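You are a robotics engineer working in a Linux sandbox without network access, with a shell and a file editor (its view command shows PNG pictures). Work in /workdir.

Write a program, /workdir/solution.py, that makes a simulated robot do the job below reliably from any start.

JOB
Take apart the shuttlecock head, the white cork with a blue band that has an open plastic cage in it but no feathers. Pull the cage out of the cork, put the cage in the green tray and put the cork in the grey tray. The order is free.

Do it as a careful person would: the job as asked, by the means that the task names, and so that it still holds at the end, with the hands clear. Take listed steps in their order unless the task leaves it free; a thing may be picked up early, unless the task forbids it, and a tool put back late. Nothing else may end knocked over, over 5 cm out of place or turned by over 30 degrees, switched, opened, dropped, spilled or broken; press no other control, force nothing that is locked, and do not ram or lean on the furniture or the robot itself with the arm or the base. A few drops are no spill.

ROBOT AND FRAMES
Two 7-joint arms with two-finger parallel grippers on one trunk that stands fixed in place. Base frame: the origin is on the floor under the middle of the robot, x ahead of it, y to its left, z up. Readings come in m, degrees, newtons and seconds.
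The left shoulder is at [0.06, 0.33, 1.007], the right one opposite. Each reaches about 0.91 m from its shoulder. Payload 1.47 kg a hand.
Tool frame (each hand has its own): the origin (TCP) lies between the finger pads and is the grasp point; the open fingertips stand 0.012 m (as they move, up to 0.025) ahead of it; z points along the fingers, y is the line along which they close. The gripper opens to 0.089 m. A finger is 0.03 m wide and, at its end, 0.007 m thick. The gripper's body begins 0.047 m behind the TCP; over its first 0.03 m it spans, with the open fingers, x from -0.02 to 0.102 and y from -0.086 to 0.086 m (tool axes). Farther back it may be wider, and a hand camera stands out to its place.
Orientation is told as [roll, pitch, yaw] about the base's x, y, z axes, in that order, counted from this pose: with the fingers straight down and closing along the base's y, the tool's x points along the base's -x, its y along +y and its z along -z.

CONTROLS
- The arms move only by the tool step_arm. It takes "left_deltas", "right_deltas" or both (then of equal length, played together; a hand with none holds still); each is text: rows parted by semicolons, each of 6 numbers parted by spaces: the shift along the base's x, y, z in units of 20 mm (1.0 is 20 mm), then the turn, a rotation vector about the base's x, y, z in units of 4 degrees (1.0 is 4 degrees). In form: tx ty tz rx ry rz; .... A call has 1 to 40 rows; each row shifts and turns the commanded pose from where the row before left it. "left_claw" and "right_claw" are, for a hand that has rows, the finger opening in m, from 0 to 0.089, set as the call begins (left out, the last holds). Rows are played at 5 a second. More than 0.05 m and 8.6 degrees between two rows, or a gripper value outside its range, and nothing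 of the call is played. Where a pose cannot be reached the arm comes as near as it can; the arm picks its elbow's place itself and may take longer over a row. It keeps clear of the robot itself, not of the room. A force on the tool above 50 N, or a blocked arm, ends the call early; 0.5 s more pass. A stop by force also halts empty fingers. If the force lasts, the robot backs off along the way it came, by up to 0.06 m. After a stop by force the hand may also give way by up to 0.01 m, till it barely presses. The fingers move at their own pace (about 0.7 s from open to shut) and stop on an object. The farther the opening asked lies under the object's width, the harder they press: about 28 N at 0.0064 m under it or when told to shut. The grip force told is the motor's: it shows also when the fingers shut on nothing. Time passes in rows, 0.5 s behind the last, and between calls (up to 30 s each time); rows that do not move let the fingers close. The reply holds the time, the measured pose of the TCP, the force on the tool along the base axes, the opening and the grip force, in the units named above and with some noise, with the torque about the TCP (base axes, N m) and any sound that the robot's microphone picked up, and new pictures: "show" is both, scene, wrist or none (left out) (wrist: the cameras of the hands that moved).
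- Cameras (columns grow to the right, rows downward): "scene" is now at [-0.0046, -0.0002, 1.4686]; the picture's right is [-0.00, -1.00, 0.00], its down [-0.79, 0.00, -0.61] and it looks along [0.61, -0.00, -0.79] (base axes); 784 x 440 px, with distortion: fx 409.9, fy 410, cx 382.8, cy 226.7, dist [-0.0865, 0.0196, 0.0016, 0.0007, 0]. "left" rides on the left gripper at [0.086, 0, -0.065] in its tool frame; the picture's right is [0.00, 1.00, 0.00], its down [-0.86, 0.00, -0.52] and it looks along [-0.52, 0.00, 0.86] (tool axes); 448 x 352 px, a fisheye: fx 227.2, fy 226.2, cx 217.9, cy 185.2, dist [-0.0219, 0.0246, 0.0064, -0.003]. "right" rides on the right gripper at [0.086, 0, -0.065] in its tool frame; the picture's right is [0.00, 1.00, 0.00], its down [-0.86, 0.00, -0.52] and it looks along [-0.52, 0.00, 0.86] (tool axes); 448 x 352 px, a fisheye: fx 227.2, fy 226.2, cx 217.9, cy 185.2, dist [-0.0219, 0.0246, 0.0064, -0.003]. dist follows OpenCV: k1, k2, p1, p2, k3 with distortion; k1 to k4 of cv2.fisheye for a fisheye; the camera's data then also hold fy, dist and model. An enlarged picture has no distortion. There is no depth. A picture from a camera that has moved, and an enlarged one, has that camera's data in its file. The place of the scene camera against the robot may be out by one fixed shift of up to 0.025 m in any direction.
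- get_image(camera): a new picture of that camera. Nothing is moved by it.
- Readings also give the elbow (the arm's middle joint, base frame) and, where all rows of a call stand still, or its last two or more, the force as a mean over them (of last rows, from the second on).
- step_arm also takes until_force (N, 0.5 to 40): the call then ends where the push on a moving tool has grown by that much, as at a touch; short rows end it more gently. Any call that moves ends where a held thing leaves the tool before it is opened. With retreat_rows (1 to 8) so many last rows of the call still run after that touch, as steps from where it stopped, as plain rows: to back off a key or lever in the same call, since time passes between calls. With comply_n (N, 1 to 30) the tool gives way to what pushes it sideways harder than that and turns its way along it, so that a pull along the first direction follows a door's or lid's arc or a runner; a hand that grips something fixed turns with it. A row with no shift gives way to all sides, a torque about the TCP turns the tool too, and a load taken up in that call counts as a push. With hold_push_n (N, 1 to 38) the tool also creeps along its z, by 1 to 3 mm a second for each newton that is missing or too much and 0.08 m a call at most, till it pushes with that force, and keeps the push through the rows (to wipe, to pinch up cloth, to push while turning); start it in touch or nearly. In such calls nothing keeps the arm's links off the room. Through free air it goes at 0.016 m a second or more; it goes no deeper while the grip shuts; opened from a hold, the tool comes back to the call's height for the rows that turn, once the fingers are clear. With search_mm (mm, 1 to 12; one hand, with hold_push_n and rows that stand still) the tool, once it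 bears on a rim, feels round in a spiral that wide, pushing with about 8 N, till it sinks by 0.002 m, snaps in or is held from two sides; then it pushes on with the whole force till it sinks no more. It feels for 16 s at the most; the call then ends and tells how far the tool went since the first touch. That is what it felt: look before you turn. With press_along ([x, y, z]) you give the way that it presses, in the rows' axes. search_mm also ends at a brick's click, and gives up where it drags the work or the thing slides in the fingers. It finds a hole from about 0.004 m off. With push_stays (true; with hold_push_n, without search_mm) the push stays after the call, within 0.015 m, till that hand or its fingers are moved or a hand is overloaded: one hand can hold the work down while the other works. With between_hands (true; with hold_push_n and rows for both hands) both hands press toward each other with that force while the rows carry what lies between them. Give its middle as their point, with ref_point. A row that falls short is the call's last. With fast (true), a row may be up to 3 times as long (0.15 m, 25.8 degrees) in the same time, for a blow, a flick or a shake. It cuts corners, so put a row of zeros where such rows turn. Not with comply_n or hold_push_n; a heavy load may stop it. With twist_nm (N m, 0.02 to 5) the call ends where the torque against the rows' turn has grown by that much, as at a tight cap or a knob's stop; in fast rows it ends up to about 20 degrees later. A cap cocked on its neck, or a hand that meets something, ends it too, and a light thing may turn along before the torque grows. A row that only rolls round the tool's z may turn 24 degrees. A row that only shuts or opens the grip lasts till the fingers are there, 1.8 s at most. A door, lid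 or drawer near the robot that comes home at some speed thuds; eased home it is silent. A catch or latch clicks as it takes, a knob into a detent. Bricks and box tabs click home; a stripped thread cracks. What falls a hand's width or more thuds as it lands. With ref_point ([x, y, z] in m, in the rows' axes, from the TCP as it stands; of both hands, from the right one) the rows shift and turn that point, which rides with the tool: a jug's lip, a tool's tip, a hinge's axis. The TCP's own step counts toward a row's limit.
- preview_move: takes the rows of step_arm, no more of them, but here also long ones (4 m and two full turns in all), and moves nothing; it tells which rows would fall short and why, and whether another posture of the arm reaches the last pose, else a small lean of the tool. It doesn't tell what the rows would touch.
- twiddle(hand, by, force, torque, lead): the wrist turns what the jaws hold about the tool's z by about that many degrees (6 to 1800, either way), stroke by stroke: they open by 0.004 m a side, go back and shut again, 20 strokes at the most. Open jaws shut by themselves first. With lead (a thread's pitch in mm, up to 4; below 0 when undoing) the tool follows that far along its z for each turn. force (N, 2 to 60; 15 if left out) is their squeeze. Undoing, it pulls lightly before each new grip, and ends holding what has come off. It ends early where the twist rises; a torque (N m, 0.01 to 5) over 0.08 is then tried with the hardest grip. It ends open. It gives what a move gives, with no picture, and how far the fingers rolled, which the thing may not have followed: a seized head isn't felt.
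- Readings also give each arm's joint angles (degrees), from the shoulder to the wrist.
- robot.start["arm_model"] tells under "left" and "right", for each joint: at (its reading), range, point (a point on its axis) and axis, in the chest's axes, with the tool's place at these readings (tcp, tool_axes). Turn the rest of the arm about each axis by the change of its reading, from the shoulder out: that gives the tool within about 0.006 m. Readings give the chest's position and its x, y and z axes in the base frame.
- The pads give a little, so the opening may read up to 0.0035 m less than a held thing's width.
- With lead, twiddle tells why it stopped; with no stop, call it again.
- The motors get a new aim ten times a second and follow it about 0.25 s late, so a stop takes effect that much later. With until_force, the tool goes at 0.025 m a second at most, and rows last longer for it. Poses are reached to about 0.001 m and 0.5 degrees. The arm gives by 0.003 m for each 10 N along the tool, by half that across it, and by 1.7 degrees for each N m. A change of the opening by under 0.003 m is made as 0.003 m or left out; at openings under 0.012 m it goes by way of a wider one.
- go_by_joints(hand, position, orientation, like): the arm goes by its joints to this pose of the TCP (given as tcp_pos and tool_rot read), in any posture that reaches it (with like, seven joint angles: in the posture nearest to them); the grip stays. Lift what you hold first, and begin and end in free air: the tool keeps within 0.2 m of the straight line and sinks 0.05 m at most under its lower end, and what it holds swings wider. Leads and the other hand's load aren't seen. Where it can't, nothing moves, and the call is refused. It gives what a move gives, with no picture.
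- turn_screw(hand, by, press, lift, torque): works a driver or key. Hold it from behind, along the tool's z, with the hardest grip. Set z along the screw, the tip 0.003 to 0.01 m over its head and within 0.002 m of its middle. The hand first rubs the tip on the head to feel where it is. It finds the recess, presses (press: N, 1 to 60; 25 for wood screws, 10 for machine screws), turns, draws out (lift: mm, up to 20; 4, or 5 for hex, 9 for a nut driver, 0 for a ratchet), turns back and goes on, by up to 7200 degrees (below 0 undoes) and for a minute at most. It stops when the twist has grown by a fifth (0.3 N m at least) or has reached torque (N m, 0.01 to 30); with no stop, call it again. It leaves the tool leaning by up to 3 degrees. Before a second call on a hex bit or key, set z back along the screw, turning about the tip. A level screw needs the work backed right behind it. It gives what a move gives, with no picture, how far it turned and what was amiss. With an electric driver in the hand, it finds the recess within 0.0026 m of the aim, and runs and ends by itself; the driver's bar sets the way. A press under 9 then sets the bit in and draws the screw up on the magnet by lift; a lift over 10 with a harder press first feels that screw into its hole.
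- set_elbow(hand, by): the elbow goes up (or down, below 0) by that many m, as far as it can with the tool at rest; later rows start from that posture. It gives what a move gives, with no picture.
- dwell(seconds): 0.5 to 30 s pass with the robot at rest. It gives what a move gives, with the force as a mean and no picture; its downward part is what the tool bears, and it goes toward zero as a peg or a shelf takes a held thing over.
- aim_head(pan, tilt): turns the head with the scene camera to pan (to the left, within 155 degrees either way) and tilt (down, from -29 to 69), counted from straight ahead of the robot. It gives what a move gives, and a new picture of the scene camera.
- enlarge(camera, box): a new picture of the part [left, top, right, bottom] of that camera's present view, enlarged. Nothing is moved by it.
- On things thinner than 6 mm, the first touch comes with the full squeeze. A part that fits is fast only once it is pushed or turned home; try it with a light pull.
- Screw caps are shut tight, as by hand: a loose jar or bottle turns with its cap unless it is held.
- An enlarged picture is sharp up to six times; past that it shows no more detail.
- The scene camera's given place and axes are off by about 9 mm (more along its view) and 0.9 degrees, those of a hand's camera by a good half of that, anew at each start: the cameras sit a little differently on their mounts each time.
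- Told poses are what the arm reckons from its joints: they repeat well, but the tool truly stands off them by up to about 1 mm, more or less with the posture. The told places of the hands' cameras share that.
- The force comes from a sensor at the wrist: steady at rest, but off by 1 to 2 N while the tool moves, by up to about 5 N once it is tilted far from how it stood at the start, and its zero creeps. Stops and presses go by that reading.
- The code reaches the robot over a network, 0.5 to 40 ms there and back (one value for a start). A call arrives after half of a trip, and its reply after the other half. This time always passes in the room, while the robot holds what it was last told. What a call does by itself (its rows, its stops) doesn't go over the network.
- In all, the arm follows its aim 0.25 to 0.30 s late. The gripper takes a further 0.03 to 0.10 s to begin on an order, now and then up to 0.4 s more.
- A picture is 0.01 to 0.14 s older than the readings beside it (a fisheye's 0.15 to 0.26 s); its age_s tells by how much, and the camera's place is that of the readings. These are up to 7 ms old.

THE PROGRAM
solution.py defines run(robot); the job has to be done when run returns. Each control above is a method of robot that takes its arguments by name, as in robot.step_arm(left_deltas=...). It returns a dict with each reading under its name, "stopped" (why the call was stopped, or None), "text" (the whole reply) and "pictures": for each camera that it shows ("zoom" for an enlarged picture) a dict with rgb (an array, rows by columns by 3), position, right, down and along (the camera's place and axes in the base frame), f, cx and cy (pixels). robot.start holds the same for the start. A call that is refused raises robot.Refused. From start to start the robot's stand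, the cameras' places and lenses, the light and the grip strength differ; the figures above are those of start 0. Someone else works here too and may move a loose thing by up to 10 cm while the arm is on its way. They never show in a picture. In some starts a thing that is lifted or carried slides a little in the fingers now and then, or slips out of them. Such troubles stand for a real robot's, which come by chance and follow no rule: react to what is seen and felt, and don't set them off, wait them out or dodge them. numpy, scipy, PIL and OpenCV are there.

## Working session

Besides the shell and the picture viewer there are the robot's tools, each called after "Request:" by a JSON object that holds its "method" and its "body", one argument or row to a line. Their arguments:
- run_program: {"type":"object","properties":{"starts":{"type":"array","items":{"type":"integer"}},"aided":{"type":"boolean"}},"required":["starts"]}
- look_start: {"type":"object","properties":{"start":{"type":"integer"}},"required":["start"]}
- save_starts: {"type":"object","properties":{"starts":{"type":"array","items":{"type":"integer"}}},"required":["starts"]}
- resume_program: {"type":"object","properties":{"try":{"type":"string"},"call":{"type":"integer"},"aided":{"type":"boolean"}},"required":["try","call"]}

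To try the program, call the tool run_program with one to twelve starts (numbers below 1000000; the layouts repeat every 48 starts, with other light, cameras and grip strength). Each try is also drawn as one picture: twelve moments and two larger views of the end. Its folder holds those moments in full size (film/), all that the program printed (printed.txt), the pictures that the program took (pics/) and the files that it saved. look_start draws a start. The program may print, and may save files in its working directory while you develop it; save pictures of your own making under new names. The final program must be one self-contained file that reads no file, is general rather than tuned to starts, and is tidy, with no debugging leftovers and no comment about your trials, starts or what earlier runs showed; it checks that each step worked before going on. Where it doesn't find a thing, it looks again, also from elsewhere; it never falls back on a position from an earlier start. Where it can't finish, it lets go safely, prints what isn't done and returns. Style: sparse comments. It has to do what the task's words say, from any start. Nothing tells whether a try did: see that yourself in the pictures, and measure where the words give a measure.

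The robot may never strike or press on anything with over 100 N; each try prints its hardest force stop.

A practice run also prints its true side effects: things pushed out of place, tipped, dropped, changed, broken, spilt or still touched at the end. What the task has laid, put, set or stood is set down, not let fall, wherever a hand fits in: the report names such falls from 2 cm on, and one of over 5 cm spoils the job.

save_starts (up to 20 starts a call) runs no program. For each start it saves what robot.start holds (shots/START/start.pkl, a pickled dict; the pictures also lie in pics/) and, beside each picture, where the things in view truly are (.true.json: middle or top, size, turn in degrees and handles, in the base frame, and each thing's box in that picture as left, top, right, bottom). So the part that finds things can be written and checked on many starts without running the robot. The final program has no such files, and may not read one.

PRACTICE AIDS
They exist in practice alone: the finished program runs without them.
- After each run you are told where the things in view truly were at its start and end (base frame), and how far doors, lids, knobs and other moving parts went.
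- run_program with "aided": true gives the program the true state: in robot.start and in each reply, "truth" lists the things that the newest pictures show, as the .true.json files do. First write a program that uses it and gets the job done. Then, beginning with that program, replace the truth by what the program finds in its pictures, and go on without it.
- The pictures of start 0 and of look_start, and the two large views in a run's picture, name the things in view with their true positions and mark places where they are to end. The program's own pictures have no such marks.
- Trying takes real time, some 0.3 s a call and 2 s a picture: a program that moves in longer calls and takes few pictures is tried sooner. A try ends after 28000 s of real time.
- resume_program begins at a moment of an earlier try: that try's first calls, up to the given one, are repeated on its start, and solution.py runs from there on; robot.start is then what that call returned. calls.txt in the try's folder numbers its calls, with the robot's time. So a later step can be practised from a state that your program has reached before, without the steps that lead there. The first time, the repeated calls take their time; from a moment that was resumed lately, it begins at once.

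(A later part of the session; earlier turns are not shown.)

View /workdir/pics/m.png

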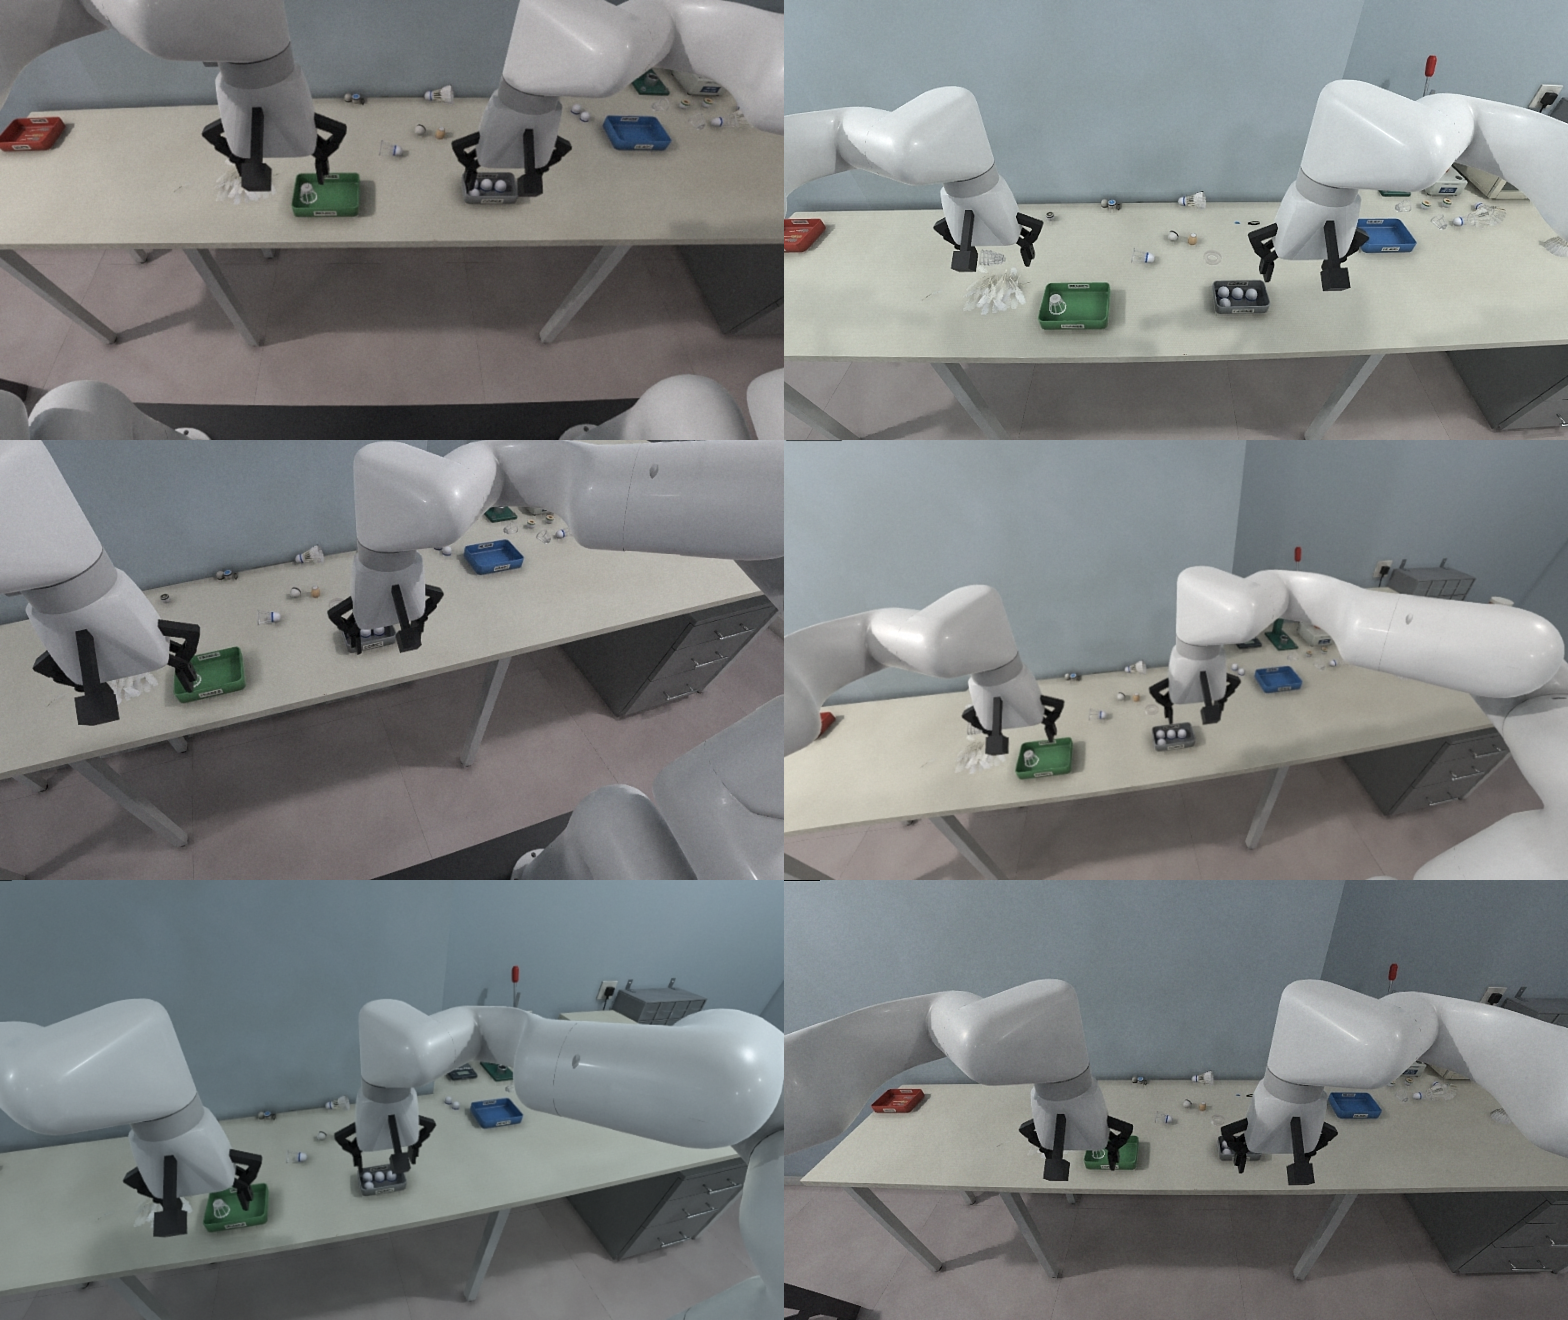

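```bash
cd /workdir; cat > solution.py <<'E'
import numpy as np, cv2, pickle
from PIL import Image
from scipy.spatial.transform import Rotation as Rot

def project(pic, P):
    d = np.atleast_2d(P) - pic['position']
    c = np.stack([d@pic['right'], d@pic['down'], d@pic['along']],1)
    K = np.array([[pic['f'],0,pic['cx']],[0,pic.get('fy',pic['f']),pic['cy']],[0,0,1]])
    if pic.get('model')=='fisheye':
        return cv2.fisheye.projectPoints(c[None],np.zeros(3),np.zeros(3),K,np.array(pic['dist']))[0][0]
    return cv2.projectPoints(c,np.zeros(3),np.zeros(3),K,np.array(pic.get('dist',np.zeros(5))))[0][:,0]

def run(robot):
    s = robot.start
    print(s['truth'])
    r = robot.aim_head(pan=0, tilt=45)
    pic = r['pictures']['scene']
    for P,h in [([0.775,0.025,0.765],20),([0.775,0.025,0.765],65),([0.62,0.18,0.767],65),([0.64,-0.2,0.765],65),([0.85,-0.05,0.765],130)]:
        u,v = project(pic,P)[0]
        z = robot.enlarge(camera='scene', box=[int(u-h),int(v-h*.56),int(u+h),int(v+h*.56)])
        print({a:(b if a!='rgb' else b.shape) for a,b in z['pictures']['zoom'].items()}, z.keys())
        print(z['text'])
    p = np.array(s['right_tcp_pos']); goal=np.array([0.775,0.02,0.85])
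    n=15
    d=(goal-p)/n/0.02
    pl=np.array(s['left_tcp_pos']); dl=(np.array([0.5,0.35,1.0])-pl)/n/0.02
    r = robot.step_arm(right_deltas=';'.join(['%.4f %.4f %.4f 0 0 0'%tuple(d)]*n),left_deltas=';'.join(['%.4f %.4f %.4f 0 0 0'%tuple(dl)]*n),show='both')
    print(r['text'])
    r = robot.get_image(camera='right')
    u,v = project(r['pictures']['right'],[0.775,0.025,0.765])[0]
    z = robot.enlarge(camera='right', box=[int(u-70),int(v-55),int(u+70),int(v+55)])
    print({a:(b if a!='rgb' else b.shape) for a,b in z['pictures']['zoom'].items()}, z.keys())
E
```

```text
(no output)
```

Request:
{"method": "run_program", "body": {
  "starts": [3],
  "aided": true
}}

```text
start 3: the program ran to its end; ended at 4 s after 9 calls; force stops 0; side effects: none; picture: runs/005_start3/film.png
truly, at the start (base frame, m): head cork middle [0.773, 0.011, 0.763], turned 84.0 degrees; stalk frame middle [0.776, 0.037, 0.766], turned 84.0 degrees; frames tray middle [0.62, 0.18, 0.767], turned -90.0 degrees; corks tray middle [0.64, -0.2, 0.765], turned -90.0 degrees; blue-banded cork middle [0.649, -0.229, 0.765], turned -40.0 degrees; blue-banded cork middle [0.653, -0.196, 0.765], turned -55.0 degrees; blue-banded cork middle [0.622, -0.161, 0.765], turned 70.0 degrees; blue-banded cork middle [0.657, -0.163, 0.765], turned -70.0 degrees; stalk frame middle [0.625, 0.225, 0.774], turned -90.0 degrees; clear tape roll middle [0.777, -0.152, 0.757], turned -90.0 degrees; feather middle [0.818, -0.32, 0.752], turned -98.0 degrees; feather middle [0.667, 0.33, 0.761], turned -140.0 degrees; feather middle [0.66, 0.333, 0.752], turned -170.0 degrees; feather middle [0.641, 0.375, 0.761], turned -122.0 degrees; feather middle [0.677, 0.331, 0.762], turned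 -145.0 degrees; feather middle [0.662, 0.35, 0.752], turned -172.0 degrees
truly, at the end (base frame, m): head cork middle [0.773, 0.011, 0.763], turned 84.0 degrees; stalk frame middle [0.776, 0.037, 0.766], turned 84.0 degrees; frames tray middle [0.62, 0.18, 0.767], turned -90.0 degrees; corks tray middle [0.64, -0.2, 0.765], turned -90.0 degrees; blue-banded cork middle [0.657, -0.163, 0.765], turned -70.0 degrees; clear tape roll middle [0.777, -0.152, 0.757], turned -90.0 degrees; blue-banded cork middle [0.622, -0.161, 0.765], turned 70.0 degrees; blue-banded cork middle [0.653, -0.196, 0.765], turned -55.0 degrees; bare cork middle [0.844, -0.105, 0.763], turned -90.0 degrees; black-banded cork middle [0.854, -0.049, 0.762], turned -31.0 degrees; blue-banded cork middle [0.649, -0.229, 0.765], turned -40.0 degrees; cork band middle [0.861, -0.054, 0.764], turned -31.0 degrees; stalk frame middle [0.625, 0.225, 0.774], turned -90.0 degrees; feather middle [0.641, 0.375, 0.761], turned -122.0 degrees; feather middle [0.667, 0.33, 0.761], turned -140.0 degrees; feather middle [0.66, 0.333, 0.752], turned -170.0 degrees
68e-01]), 'along': array([ 7.068e-01,  4.000e-04, -7.074e-01]), 'f': 2157.3, 'cx': 812.2, 'cy': 60.7, 'age_s': 0.018, 'rgb': (443, 784, 3)} dict_keys(['stopped', 'text', '5.94 times; it has an f, cx and cy of its own', 'truth', 'pictures'])
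5.94 times; it has an f, cx and cy of its own
{'position': array([0.006 , 0.    , 1.4823]), 'right': array([ 6.e-04, -1.e+00,  0.e+00]), 'down': array([-7.074e-01, -4.000e-04, -7.068e-01]), 'along': array([ 7.068e-01,  4.000e-04, -7.074e-01]), 'f': 2158.8, 'cx': -60.5, 'cy': 91.0, 'age_s': 0.038, 'rgb': (443, 784, 3)} dict_keys(['stopped', 'text', '5.94 times; it has an f, cx and cy of its own', 'truth', 'pictures'])
5.94 times; it has an f, cx and cy of its own
{'position': array([0.006 , 0.    , 1.4823]), 'right': array([ 6.e-04, -1.e+00,  0.e+00]), 'down': array([-7.074e-01, -4.000e-04, -7.068e-01]), 'along': array([ 7.068e-01,  4.000e-04, -7.074e-01]), 'f': 1074.9, 'cx': 342.3, 'cy': 313.7, 'age_s': 0.035, 'rgb': (443, 784, 3)} dict_keys(['stopped', 'text', '2.96 times; it has an f, cx and cy of its own', 'truth', 'pictures'])
2.96 times; it has an f, cx and cy of its own
t: 4.3
left_tcp_pos: [0.482, 0.2999, 0.9992]
left_tool_rot: [-0.1, 0.0, 0.0]
left_force: [0.3, 0.0, 0.0]
left_ft_torque: [-0.01, 0.05, 0.0]
left_gripper_width: 0.0888
left_grasp_force: 0.0
left_joint angles: [31.4, -11.1, -25.4, 122.3, -5.0, 67.8, -171.8]
left_elbow: [0.0631, 0.3539, 1.304]
right_tcp_pos: [0.7074, -0.0849, 0.8977]
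right_tool_rot: [0.1, -0.1, -0.1]
right_force: [0.3, 0.1, -0.5]
right_ft_torque: [-0.05, 0.04, 0.0]
right_gripper_width: 0.0888
right_grasp_force: 0.0
right_joint angles: [175.3, -75.6, -92.2, 45.6, -78.2, 98.4, -138.5]
right_elbow: [0.3479, -0.301, 1.0779]
right hand out of reach, approached as far as the arm can: row 11 (row 11: joint 1 at its end (1 is at the shoulder); short by 0.027 m and 0.0 degrees)
left joints allow a turn about the tool's z of: [0.0, -350.0]
right joints allow a turn about the tool's z of: [310.0, -30.0]
chest position: [0.0002, -0.0001, 1.0069]
chest axes: [[1.0, 0.0, 0.0], [0.0, 1.0, 0.0001], [0.0, -0.0001, 1.0]]
head pan, tilt: [0.0, 45.0]
{'position': array([ 0.6199, -0.0865,  0.9615]), 'right': array([ 2.e-03,  1.e+00, -4.e-04]), 'down': array([ 0.8551, -0.0016,  0.5186]), 'along': array([ 0.5186, -0.0013, -0.8551]), 'f': 536.9, 'cx': -59.9, 'cy': 141.9, 'age_s': 0.206, 'rgb': (448, 448, 3)} dict_keys(['stopped', 'text', '2.36 times; it has an f, cx and cy of its own', 'truth', 'pictures'])
```

```bash
cd /workdir; ls -R runs/005_start3; cat runs/005_start3/calls.txt; python3 - <<'E'
from PIL import Image
import glob
fs=sorted(glob.glob('/workdir/runs/005_start3/pics/*zoom*.png'))
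W=Image.new('RGB',(784*2,448*3))
for i,f in enumerate(fs[:6]):
    W.paste(Image.open(f),(784*(i%2),448*(i//2)))
W.save('/workdir/pics/m.png')
E
```

```text
runs/005_start3:
calls.txt
film
film.png
pics
printed.txt
solution.py

runs/005_start3/film:
00_0s.png
01_0s.png
02_1s.png
03_1s.png
04_1s.png
05_1s.png
06_4s.png
07_4s.png
08_4s.png
09_4s.png
10_4s.png
11_4s.png

runs/005_start3/pics:
000_left.json
000_left.png
000_right.json
000_right.png
000_scene.json
000_scene.png
001_scene.json
001_scene.png
002_zoom.json
002_zoom.png
003_zoom.json
003_zoom.png
004_zoom.json
004_zoom.png
005_zoom.json
005_zoom.png
006_zoom.json
006_zoom.png
007_left.json
007_left.png
007_right.json
007_right.png
007_scene.json
007_scene.png
008_right.json
008_right.png
009_zoom.json
009_zoom.png
1 1.2 s aim_head
2 1.2 s enlarge
3 1.2 s enlarge
4 1.3 s enlarge
5 1.3 s enlarge
6 1.3 s enlarge
7 4.3 s step_arm
8 4.4 s get_image
9 4.4 s enlarge
```

View /workdir/pics/m.png

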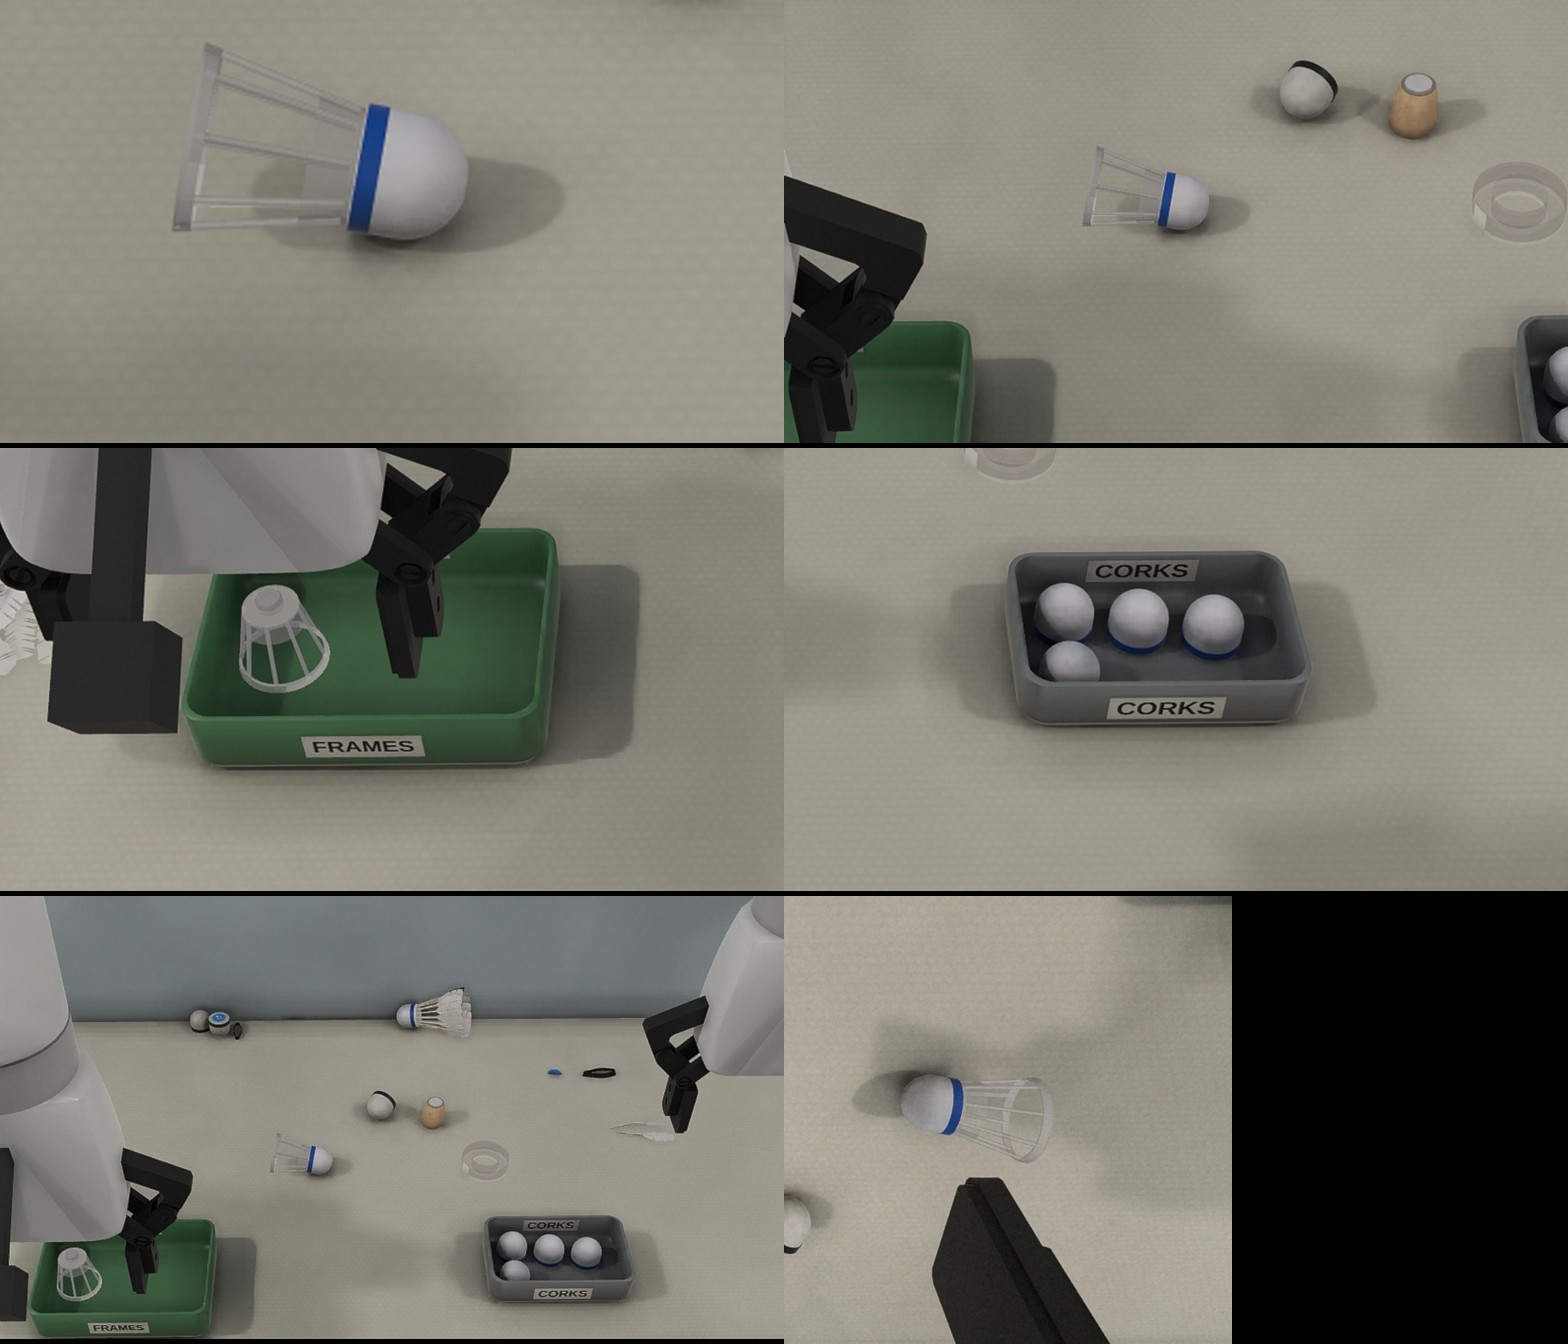

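View /workdir/runs/005_start3/film.png

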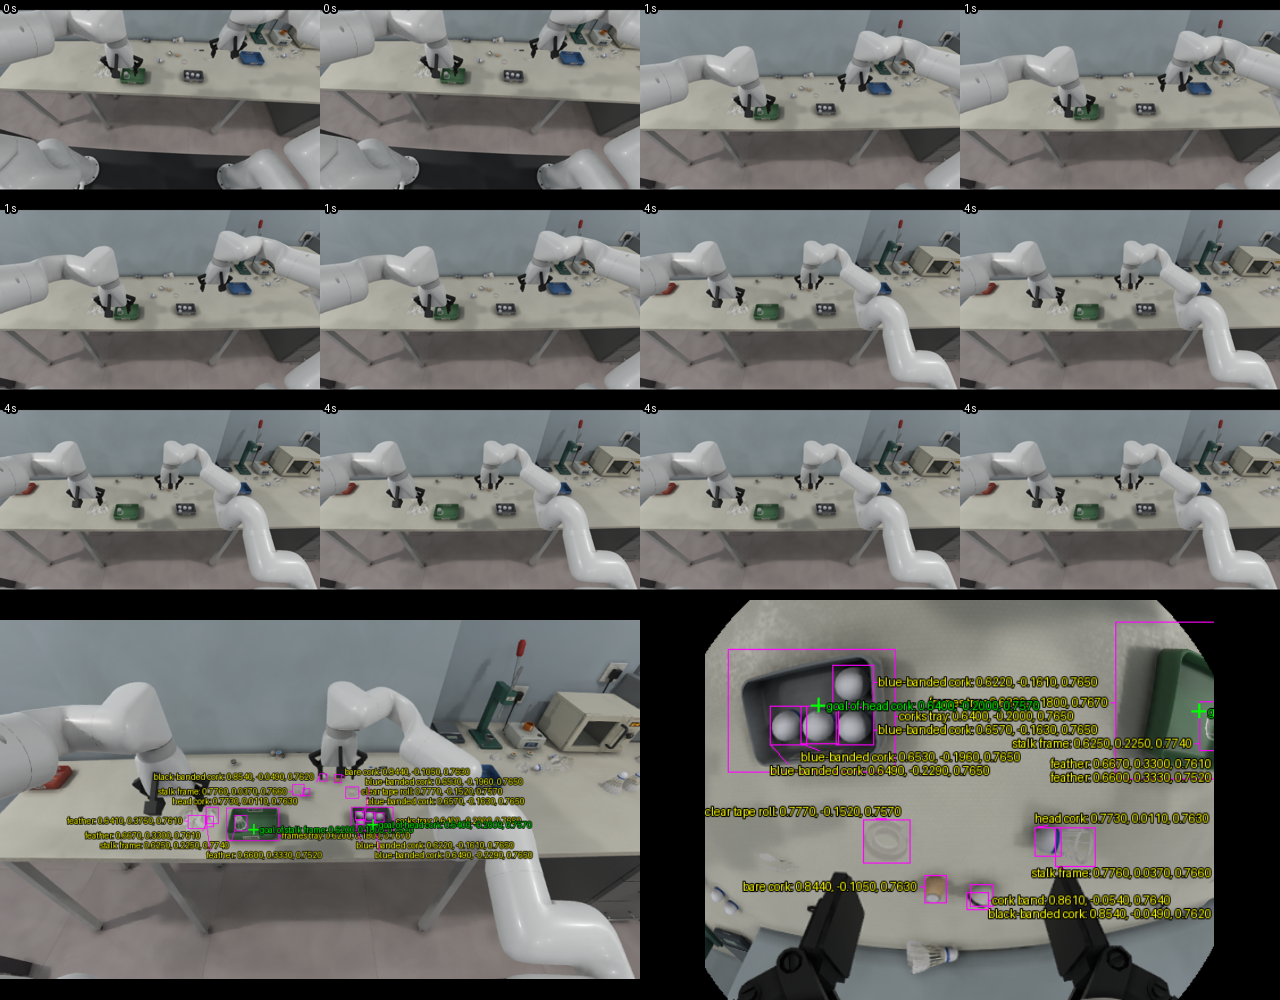

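```bash
cd /workdir; head -c 1500 runs/005_start3/printed.txt | tail -c 300; grep times runs/005_start3/printed.txt | grep -v position; mkdir -p dev; cat > dev/kin.py <<'E'
import numpy as np, pickle
from scipy.spatial.transform import Rotation as Rot
from scipy.optimize import least_squares
np.set_printoptions(precision=3,suppress=True,linewidth=160)
M=pickle.load(open('/workdir/shots/0/start.pkl','rb'))['arm_model']
CH=np.array([0,0,1.007])
def fk(h,q):
    m=M[h]; R=np.eye(3); t=CH.copy(); pts=[]; axs=[]
    for a,p,d in zip(np.array(m['axis']),np.array(m['point']),np.radians(np.array(q)-m['at'])):
        pts.append(R@p+t); axs.append(R@a)
        r=Rot.from_rotvec(a/np.linalg.norm(a)*d).as_matrix()
        t=t+R@(p-r@p); R=R@r
    return R@np.array(m['tcp'])+t, R@np.array(m['tool_axes']).T, np.array(pts), np.array(axs)
def tool(az,tilt):
    az,tilt=np.radians([az,tilt]); d=np.array([np.cos(az),np.sin(az),0]); u=np.array([0,0,1.])
    z=d*np.sin(tilt)-u*np.cos(tilt); x=d*np.cos(tilt)+u*np.sin(tilt)
    return np.stack([x,np.cross(z,x),z],1)
def ik(h,p,R,q0,w=0.0003):
    lim=np.array(M[h]['range'])
    def f(q):
        P,Q,_,_=fk(h,q)
        return np.r_[(P-p)*10,Rot.from_matrix(Q@R.T).as_rotvec()*2,(q-q0)*w]
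    r=least_squares(f,q0,bounds=(lim[:,0]+3,lim[:,1]-3))
    return r.x,np.linalg.norm(r.fun[:6])/10
if __name__=='__main__':
    for h,s in(('right',1),('left',-1)):
        q0=np.array([-20,30,40,90,0,40,0.])
        print(h,fk(h,q0)[0],fk(h,q0)[1].T.ravel())
        for p,az,t in [((.5,-.35,1.0),20,20),((.5,-.35,1.0),0,0),((.7,-.05,.87),30,35),((.823,.011,.763),24,40),((.823,.011,.763),6,40),((.823,.011,.763),50,50),((.773,-.039,.763),84,50),((.773,.011,.763),84,50),((.723,.011,.763),84,50),((.68,0,.763),50,50),((.68,0,.82),90,65),((.69,-.2,.765),0,0),((.69,-.2,.765),0,15),((.64,-.15,.765),0,0)]:
            p=np.array(p)*[1,s,1]
            q,e=ik(h,p,tool(az*s,t),q0); _,_,pts,_=fk(h,q)
            print(p,az,t,q.round(),round(e,4),'elbow',pts[3],'wrist',pts[4],round(np.linalg.norm(pts[4]-pts[0]),3))
E
python3 dev/kin.py
```

```text
': [0.625, 0.225, 0.774], 'size': [0.039, 0.039, 0.04], 'yaw': -90.0, 'tilt': 180, 'foot_top_z': [0.754, 0.794]}, {'name': 'clear tape roll', 'centre': [0.777, -0.152, 0.757], 'size': [0.046, 0.046, 0.014], 'yaw': -90.0, 'tilt': 0, 'foot_top_z': [0.75, 0.764]}, {'name': 'feather', 'centre': [0.818, 14.04 times; it has an f, cx and cy of its own
6.00 times; it has an f, cx and cy of its own
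5.94 times; it has an f, cx and cy of its own
5.94 times; it has an f, cx and cy of its own
2.96 times; it has an f, cx and cy of its own
right [ 0.721 -0.137  0.998] [ 0.902  0.111  0.417  0.261 -0.91  -0.321  0.344  0.399 -0.85 ]
[ 0.5  -0.35  1.  ] 20 20 [-20. -20.  13. 137.  19.  46. -38.] 0.0 elbow [ 0.016 -0.301  1.3  ] wrist [ 0.352 -0.354  1.211] 0.357
[ 0.5  -0.35  1.  ] 0 0 [-30.  -7.  26. 119.   3.  68.  -5.] 0.0 elbow [ 0.079 -0.315  1.304] wrist [ 0.424 -0.343  1.247] 0.436
[ 0.7  -0.05  0.87] 30 35 [  4.  35.  19. 103. -21.  10.   7.] 0.0 elbow [ 0.267 -0.297  1.219] wrist [ 0.528 -0.16   1.029] 0.499
[0.823 0.011 0.763] 24 40 [ 19.  74.   9.  52. -18.  15.  10.] 0.0 elbow [ 0.337 -0.226  1.039] wrist [ 0.631 -0.089  0.904] 0.628
[0.823 0.011 0.763] 6 40 [ 28.  75.  -6.  47. -24.  22.  41.] 0.0001 elbow [ 0.325 -0.197  1.032] wrist [ 0.627 -0.06   0.915] 0.635
[0.823 0.011 0.763] 50 50 [  1.  83.  43.  53. -16.  13. -42.] 0.0 elbow [ 0.355 -0.29   1.007] wrist [ 0.639 -0.129  0.878] 0.626
[ 0.773 -0.039  0.763] 84 50 [-10.  84.  55.  48.  -6.  48. -84.] 0.0001 elbow [ 0.358 -0.338  1.005] wrist [ 0.677 -0.224  0.915] 0.633
[0.773 0.011 0.763] 84 50 [ -1.  87.  53.  38.  -4.  50. -82.] 0.0002 elbow [ 0.355 -0.292  0.989] wrist [ 0.678 -0.176  0.913] 0.643
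[0.723 0.011 0.763] 84 50 [-15.  80.  58.  70. -12.  34. -76.] 0.0 elbow [ 0.355 -0.365  1.029] wrist [ 0.629 -0.181  0.908] 0.596
[0.68  0.    0.763] 50 50 [ -7.  59.  34. 103. -23. -16. -24.] 0.0 elbow [ 0.336 -0.335  1.12 ] wrist [ 0.506 -0.16   0.868] 0.498
[0.68 0.   0.82] 90 65 [-30.  85.  71.  84. -10.  37. -87.] 0.0 elbow [ 0.339 -0.434  1.017] wrist [ 0.604 -0.225  0.921] 0.561
[ 0.69  -0.2    0.765] 0 0 [ -2.  49.  19.  81. -18.  53.  21.] 0.0 elbow [ 0.315 -0.322  1.16 ] wrist [ 0.619 -0.228  1.012] 0.568
[ 0.69  -0.2    0.765] 0 15 [  2.  41.  12.  99. -22.  27.  28.] 0.0 elbow [ 0.29  -0.313  1.195] wrist [ 0.561 -0.236  0.986] 0.511
[ 0.64  -0.15   0.765] 0 0 [  1.  43.  20.  93. -18.  48.  28.] 0.0 elbow [ 0.295 -0.309  1.188] wrist [ 0.573 -0.186  1.012] 0.533
left [0.721 0.138 0.998] [ 0.902 -0.111  0.417 -0.261 -0.91   0.321  0.344 -0.399 -0.85 ]
[0.5  0.35 1.  ] 20 20 [-20. -20.  13. 137.  19.  46. -38.] 0.0 elbow [0.016 0.301 1.3  ] wrist [0.352 0.354 1.211] 0.357
[0.5  0.35 1.  ] 0 0 [-30.  -7.  26. 119.   3.  68.  -5.] 0.0 elbow [0.079 0.315 1.304] wrist [0.424 0.343 1.247] 0.436
[0.7  0.05 0.87] 30 35 [  4.  35.  19. 103. -21.  10.   7.] 0.0 elbow [0.267 0.297 1.219] wrist [0.528 0.159 1.029] 0.499
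[ 0.823 -0.011  0.763] 24 40 [ 19.  74.   9.  52. -18.  15.  10.] 0.0 elbow [0.337 0.226 1.038] wrist [0.631 0.089 0.904] 0.628
[ 0.823 -0.011  0.763] 6 40 [ 28.  75.  -5.  47. -24.  22.  41.] 0.0001 elbow [0.325 0.197 1.031] wrist [0.627 0.06  0.915] 0.635
[ 0.823 -0.011  0.763] 50 50 [  1.  83.  43.  53. -16.  13. -42.] 0.0 elbow [0.355 0.29  1.007] wrist [0.639 0.129 0.878] 0.627
[0.773 0.039 0.763] 84 50 [-10.  84.  55.  48.  -6.  48. -84.] 0.0001 elbow [0.358 0.338 1.005] wrist [0.677 0.224 0.915] 0.633
[ 0.773 -0.011  0.763] 84 50 [ -1.  87.  53.  38.  -4.  50. -82.] 0.0002 elbow [0.355 0.291 0.989] wrist [0.677 0.176 0.913] 0.643
[ 0.723 -0.011  0.763] 84 50 [-15.  80.  58.  70. -12.  34. -76.] 0.0 elbow [0.355 0.365 1.029] wrist [0.629 0.181 0.908] 0.596
[ 0.68  -0.     0.763] 50 50 [ -7.  59.  34. 103. -23. -16. -24.] 0.0 elbow [0.335 0.335 1.12 ] wrist [0.506 0.16  0.868] 0.498
[ 0.68 -0.    0.82] 90 65 [-30.  85.  71.  84. -10.  37. -87.] 0.0 elbow [0.339 0.434 1.017] wrist [0.604 0.225 0.921] 0.561
[0.69  0.2   0.765] 0 0 [ -2.  49.  19.  81. -18.  53.  21.] 0.0 elbow [0.315 0.322 1.16 ] wrist [0.619 0.228 1.012] 0.568
[0.69  0.2   0.765] 0 15 [  2.  41.  12.  99. -22.  27.  28.] 0.0 elbow [0.29  0.313 1.195] wrist [0.561 0.236 0.986] 0.511
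[0.64  0.15  0.765] 0 0 [  1.  43.  20.  93. -18.  48.  28.] 0.0 elbow [0.295 0.309 1.188] wrist [0.573 0.186 1.012] 0.533
```

```bash
cd /workdir; cat > dev/base0.py <<'E'
import numpy as np, cv2, pickle
from scipy.spatial.transform import Rotation as Rot
np.set_printoptions(precision=4,suppress=True,linewidth=160)
UP=np.array([0,0,1.]); R0=np.diag([-1.,1,-1])
def project(pic, P):
    d = np.atleast_2d(P) - pic['position']
    c = np.stack([d@pic['right'], d@pic['down'], d@pic['along']],1)
    K = np.array([[pic['f'],0,pic['cx']],[0,pic.get('fy',pic['f']),pic['cy']],[0,0,1]])
    if pic.get('model')=='fisheye':
        return cv2.fisheye.projectPoints(c[None],np.zeros(3),np.zeros(3),K,np.array(pic['dist']))[0][0]
    return cv2.projectPoints(c,np.zeros(3),np.zeros(3),K,np.array(pic.get('dist',np.zeros(5))))[0][:,0]
def tool(az,tilt):
    az,tilt=np.radians([az,tilt]); d=np.array([np.cos(az),np.sin(az),0]); u=UP
    z=d*np.sin(tilt)-u*np.cos(tilt); x=d*np.cos(tilt)+u*np.sin(tilt)
    return np.stack([x,np.cross(z,x),z],1)
def rpy(R): return Rot.from_matrix(R@R0).as_euler('xyz',degrees=True).tolist()
def tip(w): return 0.012+np.sqrt(0.055**2-(w/2-0.00898)**2)-0.04204
class B:
    def __init__(s,robot): s.r=robot; s.s=dict(robot.start); s.log=[]
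    def up(s,r,tag=''):
        s.s.update(r); s.log.append((tag,r))
        if 'left_tcp_pos' in r:
            print(tag,'t',r['t'],'stopped',r['stopped'])
            for h in('left','right'): print('   ',h[0],r[h+'_tcp_pos'],r[h+'_tool_rot'],'F',r[h+'_force'],'w',r[h+'_gripper_width'],r[h+'_grasp_force'],np.round(r[h+'_joint angles']).astype(int).tolist())
            for l in r['text'].split('\n'):
                if not l.startswith(('left_','right_','t:','chest','head pan')) and 'joints allow' not in l: print('   >>',l)
        return r
    def pose(s,h): return np.array(s.s[h+'_tcp_pos']),Rot.from_euler('xyz',s.s[h+'_tool_rot'],degrees=True).as_matrix()@R0
    def move(s,tag='',step=0.025,turn=7,**kw):
        g={h:kw.pop(h) for h in('left','right') if h in kw}; D={}; n=kw.pop('n',1)
        for h,(p,R) in g.items():
            p0,Q=s.pose(h); d=np.array(p)-p0; w=Rot.from_matrix(R@Q.T).as_rotvec(degrees=True); D[h]=np.r_[d/0.02,w/4]
            n=max(n,int(np.ceil(np.linalg.norm(d)/step)),int(np.ceil(np.linalg.norm(w)/turn)))
        for h in D: kw[h+'_deltas']=';'.join([' '.join('%.5f'%v for v in D[h]/n)]*n)
        return s.up(s.r.step_arm(**kw),tag)
    def claw(s,h,w,n=3,**kw): return s.up(s.r.step_arm(**{h+'_deltas':';'.join(['0 0 0 0 0 0']*n),h+'_claw':w},**kw),'claw')
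    def zoom(s,pic,cam,P,k,tag=''):
        u,v=project(pic,P)[0]; H,W=pic['rgb'].shape[:2]; a,b=W/k/2,H/k/2
        u=np.clip(u,a,W-a); v=np.clip(v,b,H-b)
        return s.up(s.r.enlarge(camera=cam,box=[int(u-a),int(v-b),int(u+a),int(v+b)]),tag)
    def see(s,cam,P,k):
        pic=s.up(s.r.get_image(camera=cam))['pictures'][cam]
        return s.zoom(pic,cam,P,k)
    def ready(s):
        for h,g in(('right',1),('left',-1)):
            s.up(s.r.go_by_joints(hand=h,position=[0.58,-0.38*g,0.98],orientation=rpy(tool(20*g,20)),like=[-30,15,30,110,0,50,-20]),'ready')
E
cat > dev/t1.py <<'E'
def run(robot):
    b=B(robot)
    b.ready()
    r=b.up(robot.aim_head(pan=0,tilt=45))
    T={t['name']:t for t in r['truth'][::-1]}
    c=np.array(T['head cork']['centre']); az=T['head cork']['yaw']
    d=tool(az,90)[:,2]; a=d*np.cos(np.radians(9))+UP*np.sin(np.radians(9))
    S=c+0.0015*a; S[2]=0.763
    R=tool(az,45)
    E=S+0.0115*a
    # slide along tip edge so that the lower corner is 2 mm over the table
    k=(0.752-E[2])/R[2,0]; corner=E+k*R[:,0]; print('k',k)
    p=corner+0.015*R[:,0]-tip(0.025)*R[:,2]
    b.move('hover',right=(p+0.06*UP,R))
    b.see('right',S,2)
    b.move('down',right=(p+0.01*UP,R),right_claw=0.05,step=0.01)
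    b.move('down',right=(p,R),step=0.003,until_force=4)
    b.see('right',S,3)
    b.claw('right',0.0)
    b.see('right',S,3); b.see('scene',S,6)
    p1,R1=b.pose('right'); Sl=R1.T@(S-p1); al=R1.T@a
    b.move('lift',right=(p+0.06*UP,R),step=0.01)
    R=tool(90,62); S=np.array([0.66,-0.01,0.83]); p=S-R@Sl; a=R@al
    el=np.degrees(np.arcsin(a[2])); RL=tool(-90,90-el)
    pl=S+a*(0.030+tip(0.039))
    b.move('meet',right=(p,R),left=(pl+0.07*a,RL),left_claw=0.07)
    b.see('right',S,2.5); b.see('left',S+0.02*a,3); b.see('scene',S,3)
    b.move('in',left=(pl,RL),step=0.008)
    b.see('scene',S+0.02*a,6)
    b.claw('left',0.0)
    b.see('right',S+0.02*a,2.5); b.see('left',S+0.02*a,3); b.see('scene',S+0.02*a,6)
    for i in range(10):
        b.up(robot.step_arm(left_deltas=';'.join(['%f %f %f 0 0 0'%tuple(a*0.0015/0.02)]*2)),'pull')
    b.see('right',S+0.02*a,2.5); b.see('left',S+0.05*a,3); b.see('scene',S+0.02*a,6)
E
cat dev/base0.py dev/t1.py > solution.py
```

```text
(no output)
```

Request:
{"method": "run_program", "body": {
  "starts": [1],
  "aided": true
}}

```text
start 1: the program ran to its end; ended at 39 s after 49 calls; force stops 0; side effects: head is still touched; head/frame is still touched; picture: runs/006_start1/film.png
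truly, at the start (base frame, m): head cork middle [0.723, 0.011, 0.763], turned 84.0 degrees; stalk frame middle [0.726, 0.037, 0.766], turned 84.0 degrees; frames tray middle [0.57, 0.18, 0.767], turned -90.0 degrees; corks tray middle [0.59, -0.2, 0.765], turned -90.0 degrees; stalk frame middle [0.575, 0.225, 0.774], turned -90.0 degrees; feather middle [0.617, 0.33, 0.761], turned -140.0 degrees; feather middle [0.591, 0.375, 0.761], turned -122.0 degrees; feather middle [0.61, 0.333, 0.752], turned -170.0 degrees; feather middle [0.627, 0.331, 0.762], turned -145.0 degrees; feather middle [0.619, 0.364, 0.768], turned 175.0 degrees; feather middle [0.612, 0.35, 0.752], turned -172.0 degrees; feather middle [0.603, 0.366, 0.753], turned -170.0 degrees; feather middle [0.597, 0.376, 0.753], turned -168.0 degrees; feather middle [0.623, 0.355, 0.762], turned 126.0 degrees; feather middle [0.627, 0.349, 0.76], turned 165.0 degrees; feather middle [0.643, 0.365, 0.769], turned -175.0 degrees
truly, at the end (base frame, m): head cork middle [0.66, -0.011, 0.829], turned 90.0 degrees; stalk frame middle [0.661, 0.04, 0.854], turned 90.0 degrees; frames tray middle [0.57, 0.18, 0.767], turned -90.0 degrees; corks tray middle [0.59, -0.2, 0.765], turned -90.0 degrees; black-banded cork middle [0.804, -0.049, 0.762], turned -31.0 degrees; clear tape roll middle [0.727, -0.152, 0.757], turned -90.0 degrees; blue-banded cork middle [0.607, -0.163, 0.765], turned -70.0 degrees; cork band middle [0.811, -0.054, 0.764], turned -31.0 degrees; bare cork middle [0.794, -0.105, 0.763], turned -90.0 degrees; blue-banded cork middle [0.572, -0.161, 0.765], turned 70.0 degrees; blue-banded cork middle [0.603, -0.196, 0.765], turned -55.0 degrees; stalk frame middle [0.575, 0.225,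 0.774], turned -90.0 degrees; blue-banded cork middle [0.599, -0.229, 0.765], turned -40.0 degrees; feather middle [0.617, 0.33, 0.761], turned -140.0 degrees; feather middle [0.627, 0.331, 0.762], turned -145.0 degrees; feather middle [0.65, 0.338, 0.759], turned 173.0 degrees
.8] F [0.1, -2.3, -1.1] w 0.0389 27.6 [-11, 48, 28, 90, 58, 54, -123]
    r [0.6595, -0.021, 0.8449] [0.2, 61.9, -89.9] F [-0.2, 2.1, -0.1] w 0.026 28.0 [-22, 57, 48, 91, 36, 40, -111]
pull t 29.6 stopped None
    l [0.6594, 0.0427, 0.8549] [-0.1, 64.3, 89.9] F [0.2, -4.4, -2.2] w 0.0389 27.8 [-11, 48, 28, 90, 58, 54, -123]
    r [0.6589, -0.0192, 0.8457] [0.2, 62.1, -89.8] F [-0.8, 4.4, 1.4] w 0.026 27.9 [-22, 57, 49, 91, 36, 40, -111]
pull t 30.6 stopped None
    l [0.6593, 0.0442, 0.8556] [-0.1, 64.3, 89.9] F [0.3, -6.1, -3.0] w 0.0389 28.1 [-11, 48, 28, 90, 58, 54, -123]
    r [0.6586, -0.0177, 0.8465] [0.2, 62.2, -89.8] F [-0.6, 6.0, 1.8] w 0.026 27.6 [-22, 57, 49, 91, 36, 40, -111]
pull t 31.6 stopped None
    l [0.659, 0.0454, 0.8566] [0.1, 64.3, 89.9] F [0.3, -7.8, -4.2] w 0.0389 27.5 [-11, 47, 28, 90, 58, 54, -123]
    r [0.6584, -0.0168, 0.847] [0.2, 62.3, -89.7] F [-0.4, 7.3, 3.0] w 0.026 27.5 [-22, 57, 49, 91, 36, 40, -111]
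pull t 32.6 stopped None
    l [0.658, 0.0473, 0.8573] [0.1, 64.4, 90.0] F [0.5, -9.8, -5.5] w 0.0389 27.4 [-12, 47, 28, 90, 58, 54, -123]
    r [0.6576, -0.0147, 0.8476] [0.3, 62.5, -89.5] F [-1.0, 9.1, 4.0] w 0.026 27.8 [-22, 57, 49, 91, 36, 40, -111]
pull t 33.6 stopped None
    l [0.6576, 0.0484, 0.858] [0.3, 64.4, 90.0] F [0.6, -10.8, -6.3] w 0.0389 27.4 [-12, 47, 28, 90, 58, 55, -123]
    r [0.6573, -0.0136, 0.8484] [0.3, 62.7, -89.4] F [-1.0, 10.2, 4.9] w 0.026 27.7 [-22, 57, 49, 91, 36, 40, -112]
pull t 34.6 stopped None
    l [0.6569, 0.05, 0.8592] [0.5, 64.4, 90.0] F [0.6, -12.0, -7.1] w 0.0389 27.2 [-12, 47, 28, 90, 58, 55, -123]
    r [0.6569, -0.0124, 0.8493] [0.5, 62.8, -89.1] F [-1.1, 11.5, 5.7] w 0.026 27.6 [-22, 57, 49, 91, 36, 40, -112]
pull t 35.6 stopped None
    l [0.6561, 0.0517, 0.8605] [0.6, 64.5, 90.0] F [0.8, -13.4, -7.8] w 0.0389 27.4 [-12, 47, 28, 91, 58, 55, -123]
    r [0.6564, -0.0107, 0.8502] [0.6, 63.0, -88.8] F [-1.3, 12.9, 6.6] w 0.026 28.2 [-22, 57, 49, 91, 36, 40, -112]
pull t 37.4 stopped None
    l [0.6601, 0.0643, 0.8656] [-0.2, 64.3, 89.8] F [0.1, -0.3, 0.2] w 0.0389 27.6 [-13, 46, 27, 91, 58, 56, -123]
    r [0.6601, -0.0227, 0.8438] [0.3, 61.8, -89.8] F [-0.3, -0.1, -1.1] w 0.026 28.2 [-22, 57, 48, 91, 36, 40, -111]
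   >> heard: pop
pull t 39.2 stopped None
    l [0.661, 0.0673, 0.8671] [-0.2, 64.3, 89.8] F [0.1, 0.0, 0.0] w 0.0389 28.2 [-14, 46, 27, 90, 58, 56, -123]
    r [0.6601, -0.0227, 0.8438] [0.3, 61.8, -89.8] F [-0.5, 0.0, -1.1] w 0.026 28.5 [-22, 57, 48, 91, 36, 40, -111]
```

```bash
cd /workdir; head -42 runs/006_start1/printed.txt | grep -v times; cat > dev/mont.py <<'E'
import sys,glob
from PIL import Image,ImageDraw
# usage: mont.py cols w h files...
c,w,h=map(int,sys.argv[1:4]); fs=sys.argv[4:]
W=Image.new('RGB',(w*c,h*((len(fs)+c-1)//c)))
for i,f in enumerate(fs):
    im=Image.open(f).convert('RGB'); k=min(w/im.width,h/im.height); im=im.resize((int(im.width*k),int(im.height*k)),Image.LANCZOS)
    ImageDraw.Draw(im).text((2,2),'/'.join(f.split('/')[-3::2]),fill=(255,255,0))
    W.paste(im,(w*(i%c),h*(i//c)))
W.save('/workdir/pics/m.png')
E
python3 dev/mont.py 3 520 352 runs/006_start1/pics/*zoom.png
```

```text
ready t 2.9 stopped None
    l [0.4802, 0.2612, 1.0216] [0.0, 0.0, 0.0] F [0.0, -0.1, 0.2] w 0.0888 0.1 [76, -21, -58, 118, -19, 74, -155]
    r [0.5796, -0.3807, 0.9798] [0.0, 20.2, -159.9] F [-0.6, 0.4, -0.3] w 0.0888 0.0 [-17, -2, 8, 123, 15, 42, -38]
ready t 6.0 stopped None
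    l [0.5798, 0.3805, 0.9802] [0.1, 20.0, 160.2] F [-0.2, -0.4, 0.2] w 0.0888 0.0 [-16, -2, 7, 123, 14, 42, -38]
    r [0.5796, -0.3803, 0.98] [0.0, 20.2, -159.8] F [-0.7, 0.5, -0.3] w 0.0888 0.2 [-17, -2, 8, 123, 15, 42, -38]
 t 7.0 stopped None
    l [0.5797, 0.3803, 0.9799] [0.0, 20.0, 160.1] F [-0.3, -0.3, 0.2] w 0.0888 0.1 [-16, -2, 7, 123, 14, 42, -38]
    r [0.5796, -0.3803, 0.98] [0.1, 20.2, -159.8] F [-0.7, 0.6, -0.4] w 0.0888 0.1 [-17, -2, 8, 123, 15, 42, -38]
k -0.018100514220052516
hover t 12.1 stopped None
    l [0.5797, 0.3802, 0.9799] [0.0, 20.0, 160.1] F [-0.2, -0.4, 0.1] w 0.0888 0.0 [-16, -2, 7, 123, 14, 42, -38]
    r [0.7231, 0.004, 0.8408] [-0.5, 44.8, -96.5] F [-0.6, 0.1, -1.0] w 0.0888 0.2 [-2, 57, 31, 71, 24, 43, -87]
down t 13.9 stopped None
    l [0.5797, 0.3802, 0.9799] [0.0, 20.0, 160.1] F [-0.2, -0.3, 0.1] w 0.0888 0.0 [-16, -2, 7, 123, 14, 42, -38]
    r [0.7216, 0.0046, 0.7896] [0.1, 44.8, -95.9] F [-0.6, 0.3, -0.9] w 0.0499 0.1 [-1, 62, 32, 71, 24, 39, -91]
down t 15.3 stopped None
    l [0.5797, 0.3803, 0.9799] [0.0, 20.0, 160.1] F [-0.2, -0.4, 0.2] w 0.0888 0.0 [-16, -2, 7, 123, 14, 42, -38]
    r [0.7224, 0.0042, 0.7799] [0.0, 45.3, -96.0] F [-0.6, 0.1, -1.2] w 0.0499 0.1 [-1, 64, 32, 70, 24, 38, -92]
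claw t 18.1 stopped None
    l [0.5797, 0.3803, 0.9799] [0.0, 20.0, 160.1] F [-0.2, -0.4, 0.1] w 0.0888 0.1 [-16, -2, 7, 123, 14, 42, -38]
    r [0.7225, 0.0041, 0.7799] [0.0, 45.3, -96.0] F [-0.6, 0.1, -1.1] w 0.026 27.8 [-1, 64, 32, 70, 24, 38, -92]
lift t 20.2 stopped None
    l [0.5797, 0.3803, 0.9799] [0.0, 20.0, 160.1] F [-0.3, -0.4, 0.1] w 0.0888 0.0 [-16, -2, 7, 123, 14, 42, -38]
    r [0.7223, 0.0044, 0.8394] [0.0, 45.3, -96.0] F [-0.7, 0.1, -1.3] w 0.026 28.0 [-2, 58, 32, 71, 24, 42, -88]
meet t 23.4 stopped None
    l [0.6604, 0.1011, 0.8841] [-0.2, 64.3, 89.8] F [-0.1, -0.3, -0.1] w 0.0701 0.1 [-16, 43, 26, 92, 57, 61, -122]
    r [0.6597, -0.0225, 0.8439] [0.3, 61.8, -89.8] F [-0.4, 0.0, -1.1] w 0.026 27.3 [-22, 57, 48, 91, 36, 40, -111]
in t 25.9 stopped None
    l [0.661, 0.0395, 0.8531] [-0.2, 64.3, 89.8] F [0.2, 0.1, 0.3] w 0.0701 0.1 [-11, 48, 28, 89, 58, 54, -123]
    r [0.6599, -0.0224, 0.8441] [0.3, 61.8, -89.8] F [-0.6, 0.0, -1.3] w 0.026 28.4 [-22, 57, 48, 91, 36, 40, -111]
claw t 27.6 stopped None
    l [0.6606, 0.0397, 0.8532] [-0.2, 64.3, 89.8] F [-0.6, 0.2, 0.2] w 0.0389 27.4 [-11, 48, 28, 89, 58, 53, -123]
    r [0.6601, -0.0225, 0.8441] [0.2, 61.8, -90.0] F [0.0, -0.4, -1.5] w 0.026 28.0 [-22, 57, 48, 91, 36, 40, -111]
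pull t 28.7 stopped None
    l [0.66, 0.041, 0.854] [-0.2, 64.3, 89.8] F [0.1, -2.3, -1.1] w 0.0389 27.6 [-11, 48, 28, 90, 58, 54, -123]
    r [0.6595, -0.021, 0.8449] [0.2, 61.9, -89.9] F [-0.2, 2.1, -0.1] w 0.026 28.0 [-22, 57, 48, 91, 36, 40, -111]
pull t 29.6 stopped None
    l [0.6594, 0.0427, 0.8549] [-0.1, 64.3, 89.9] F [0.2, -4.4, -2.2] w 0.0389 27.8 [-11, 48, 28, 90, 58, 54, -123]
    r [0.6589, -0.0192, 0.8457] [0.2, 62.1, -89.8] F [-0.8, 4.4, 1.4] w 0.026 27.9 [-22, 57, 49, 91, 36, 40, -111]
pull t 30.6 stopped None
    l [0.6593, 0.0442, 0.8556] [-0.1, 64.3, 89.9] F [0.3, -6.1, -3.0] w 0.0389 28.1 [-11, 48, 28, 90, 58, 54, -123]
```

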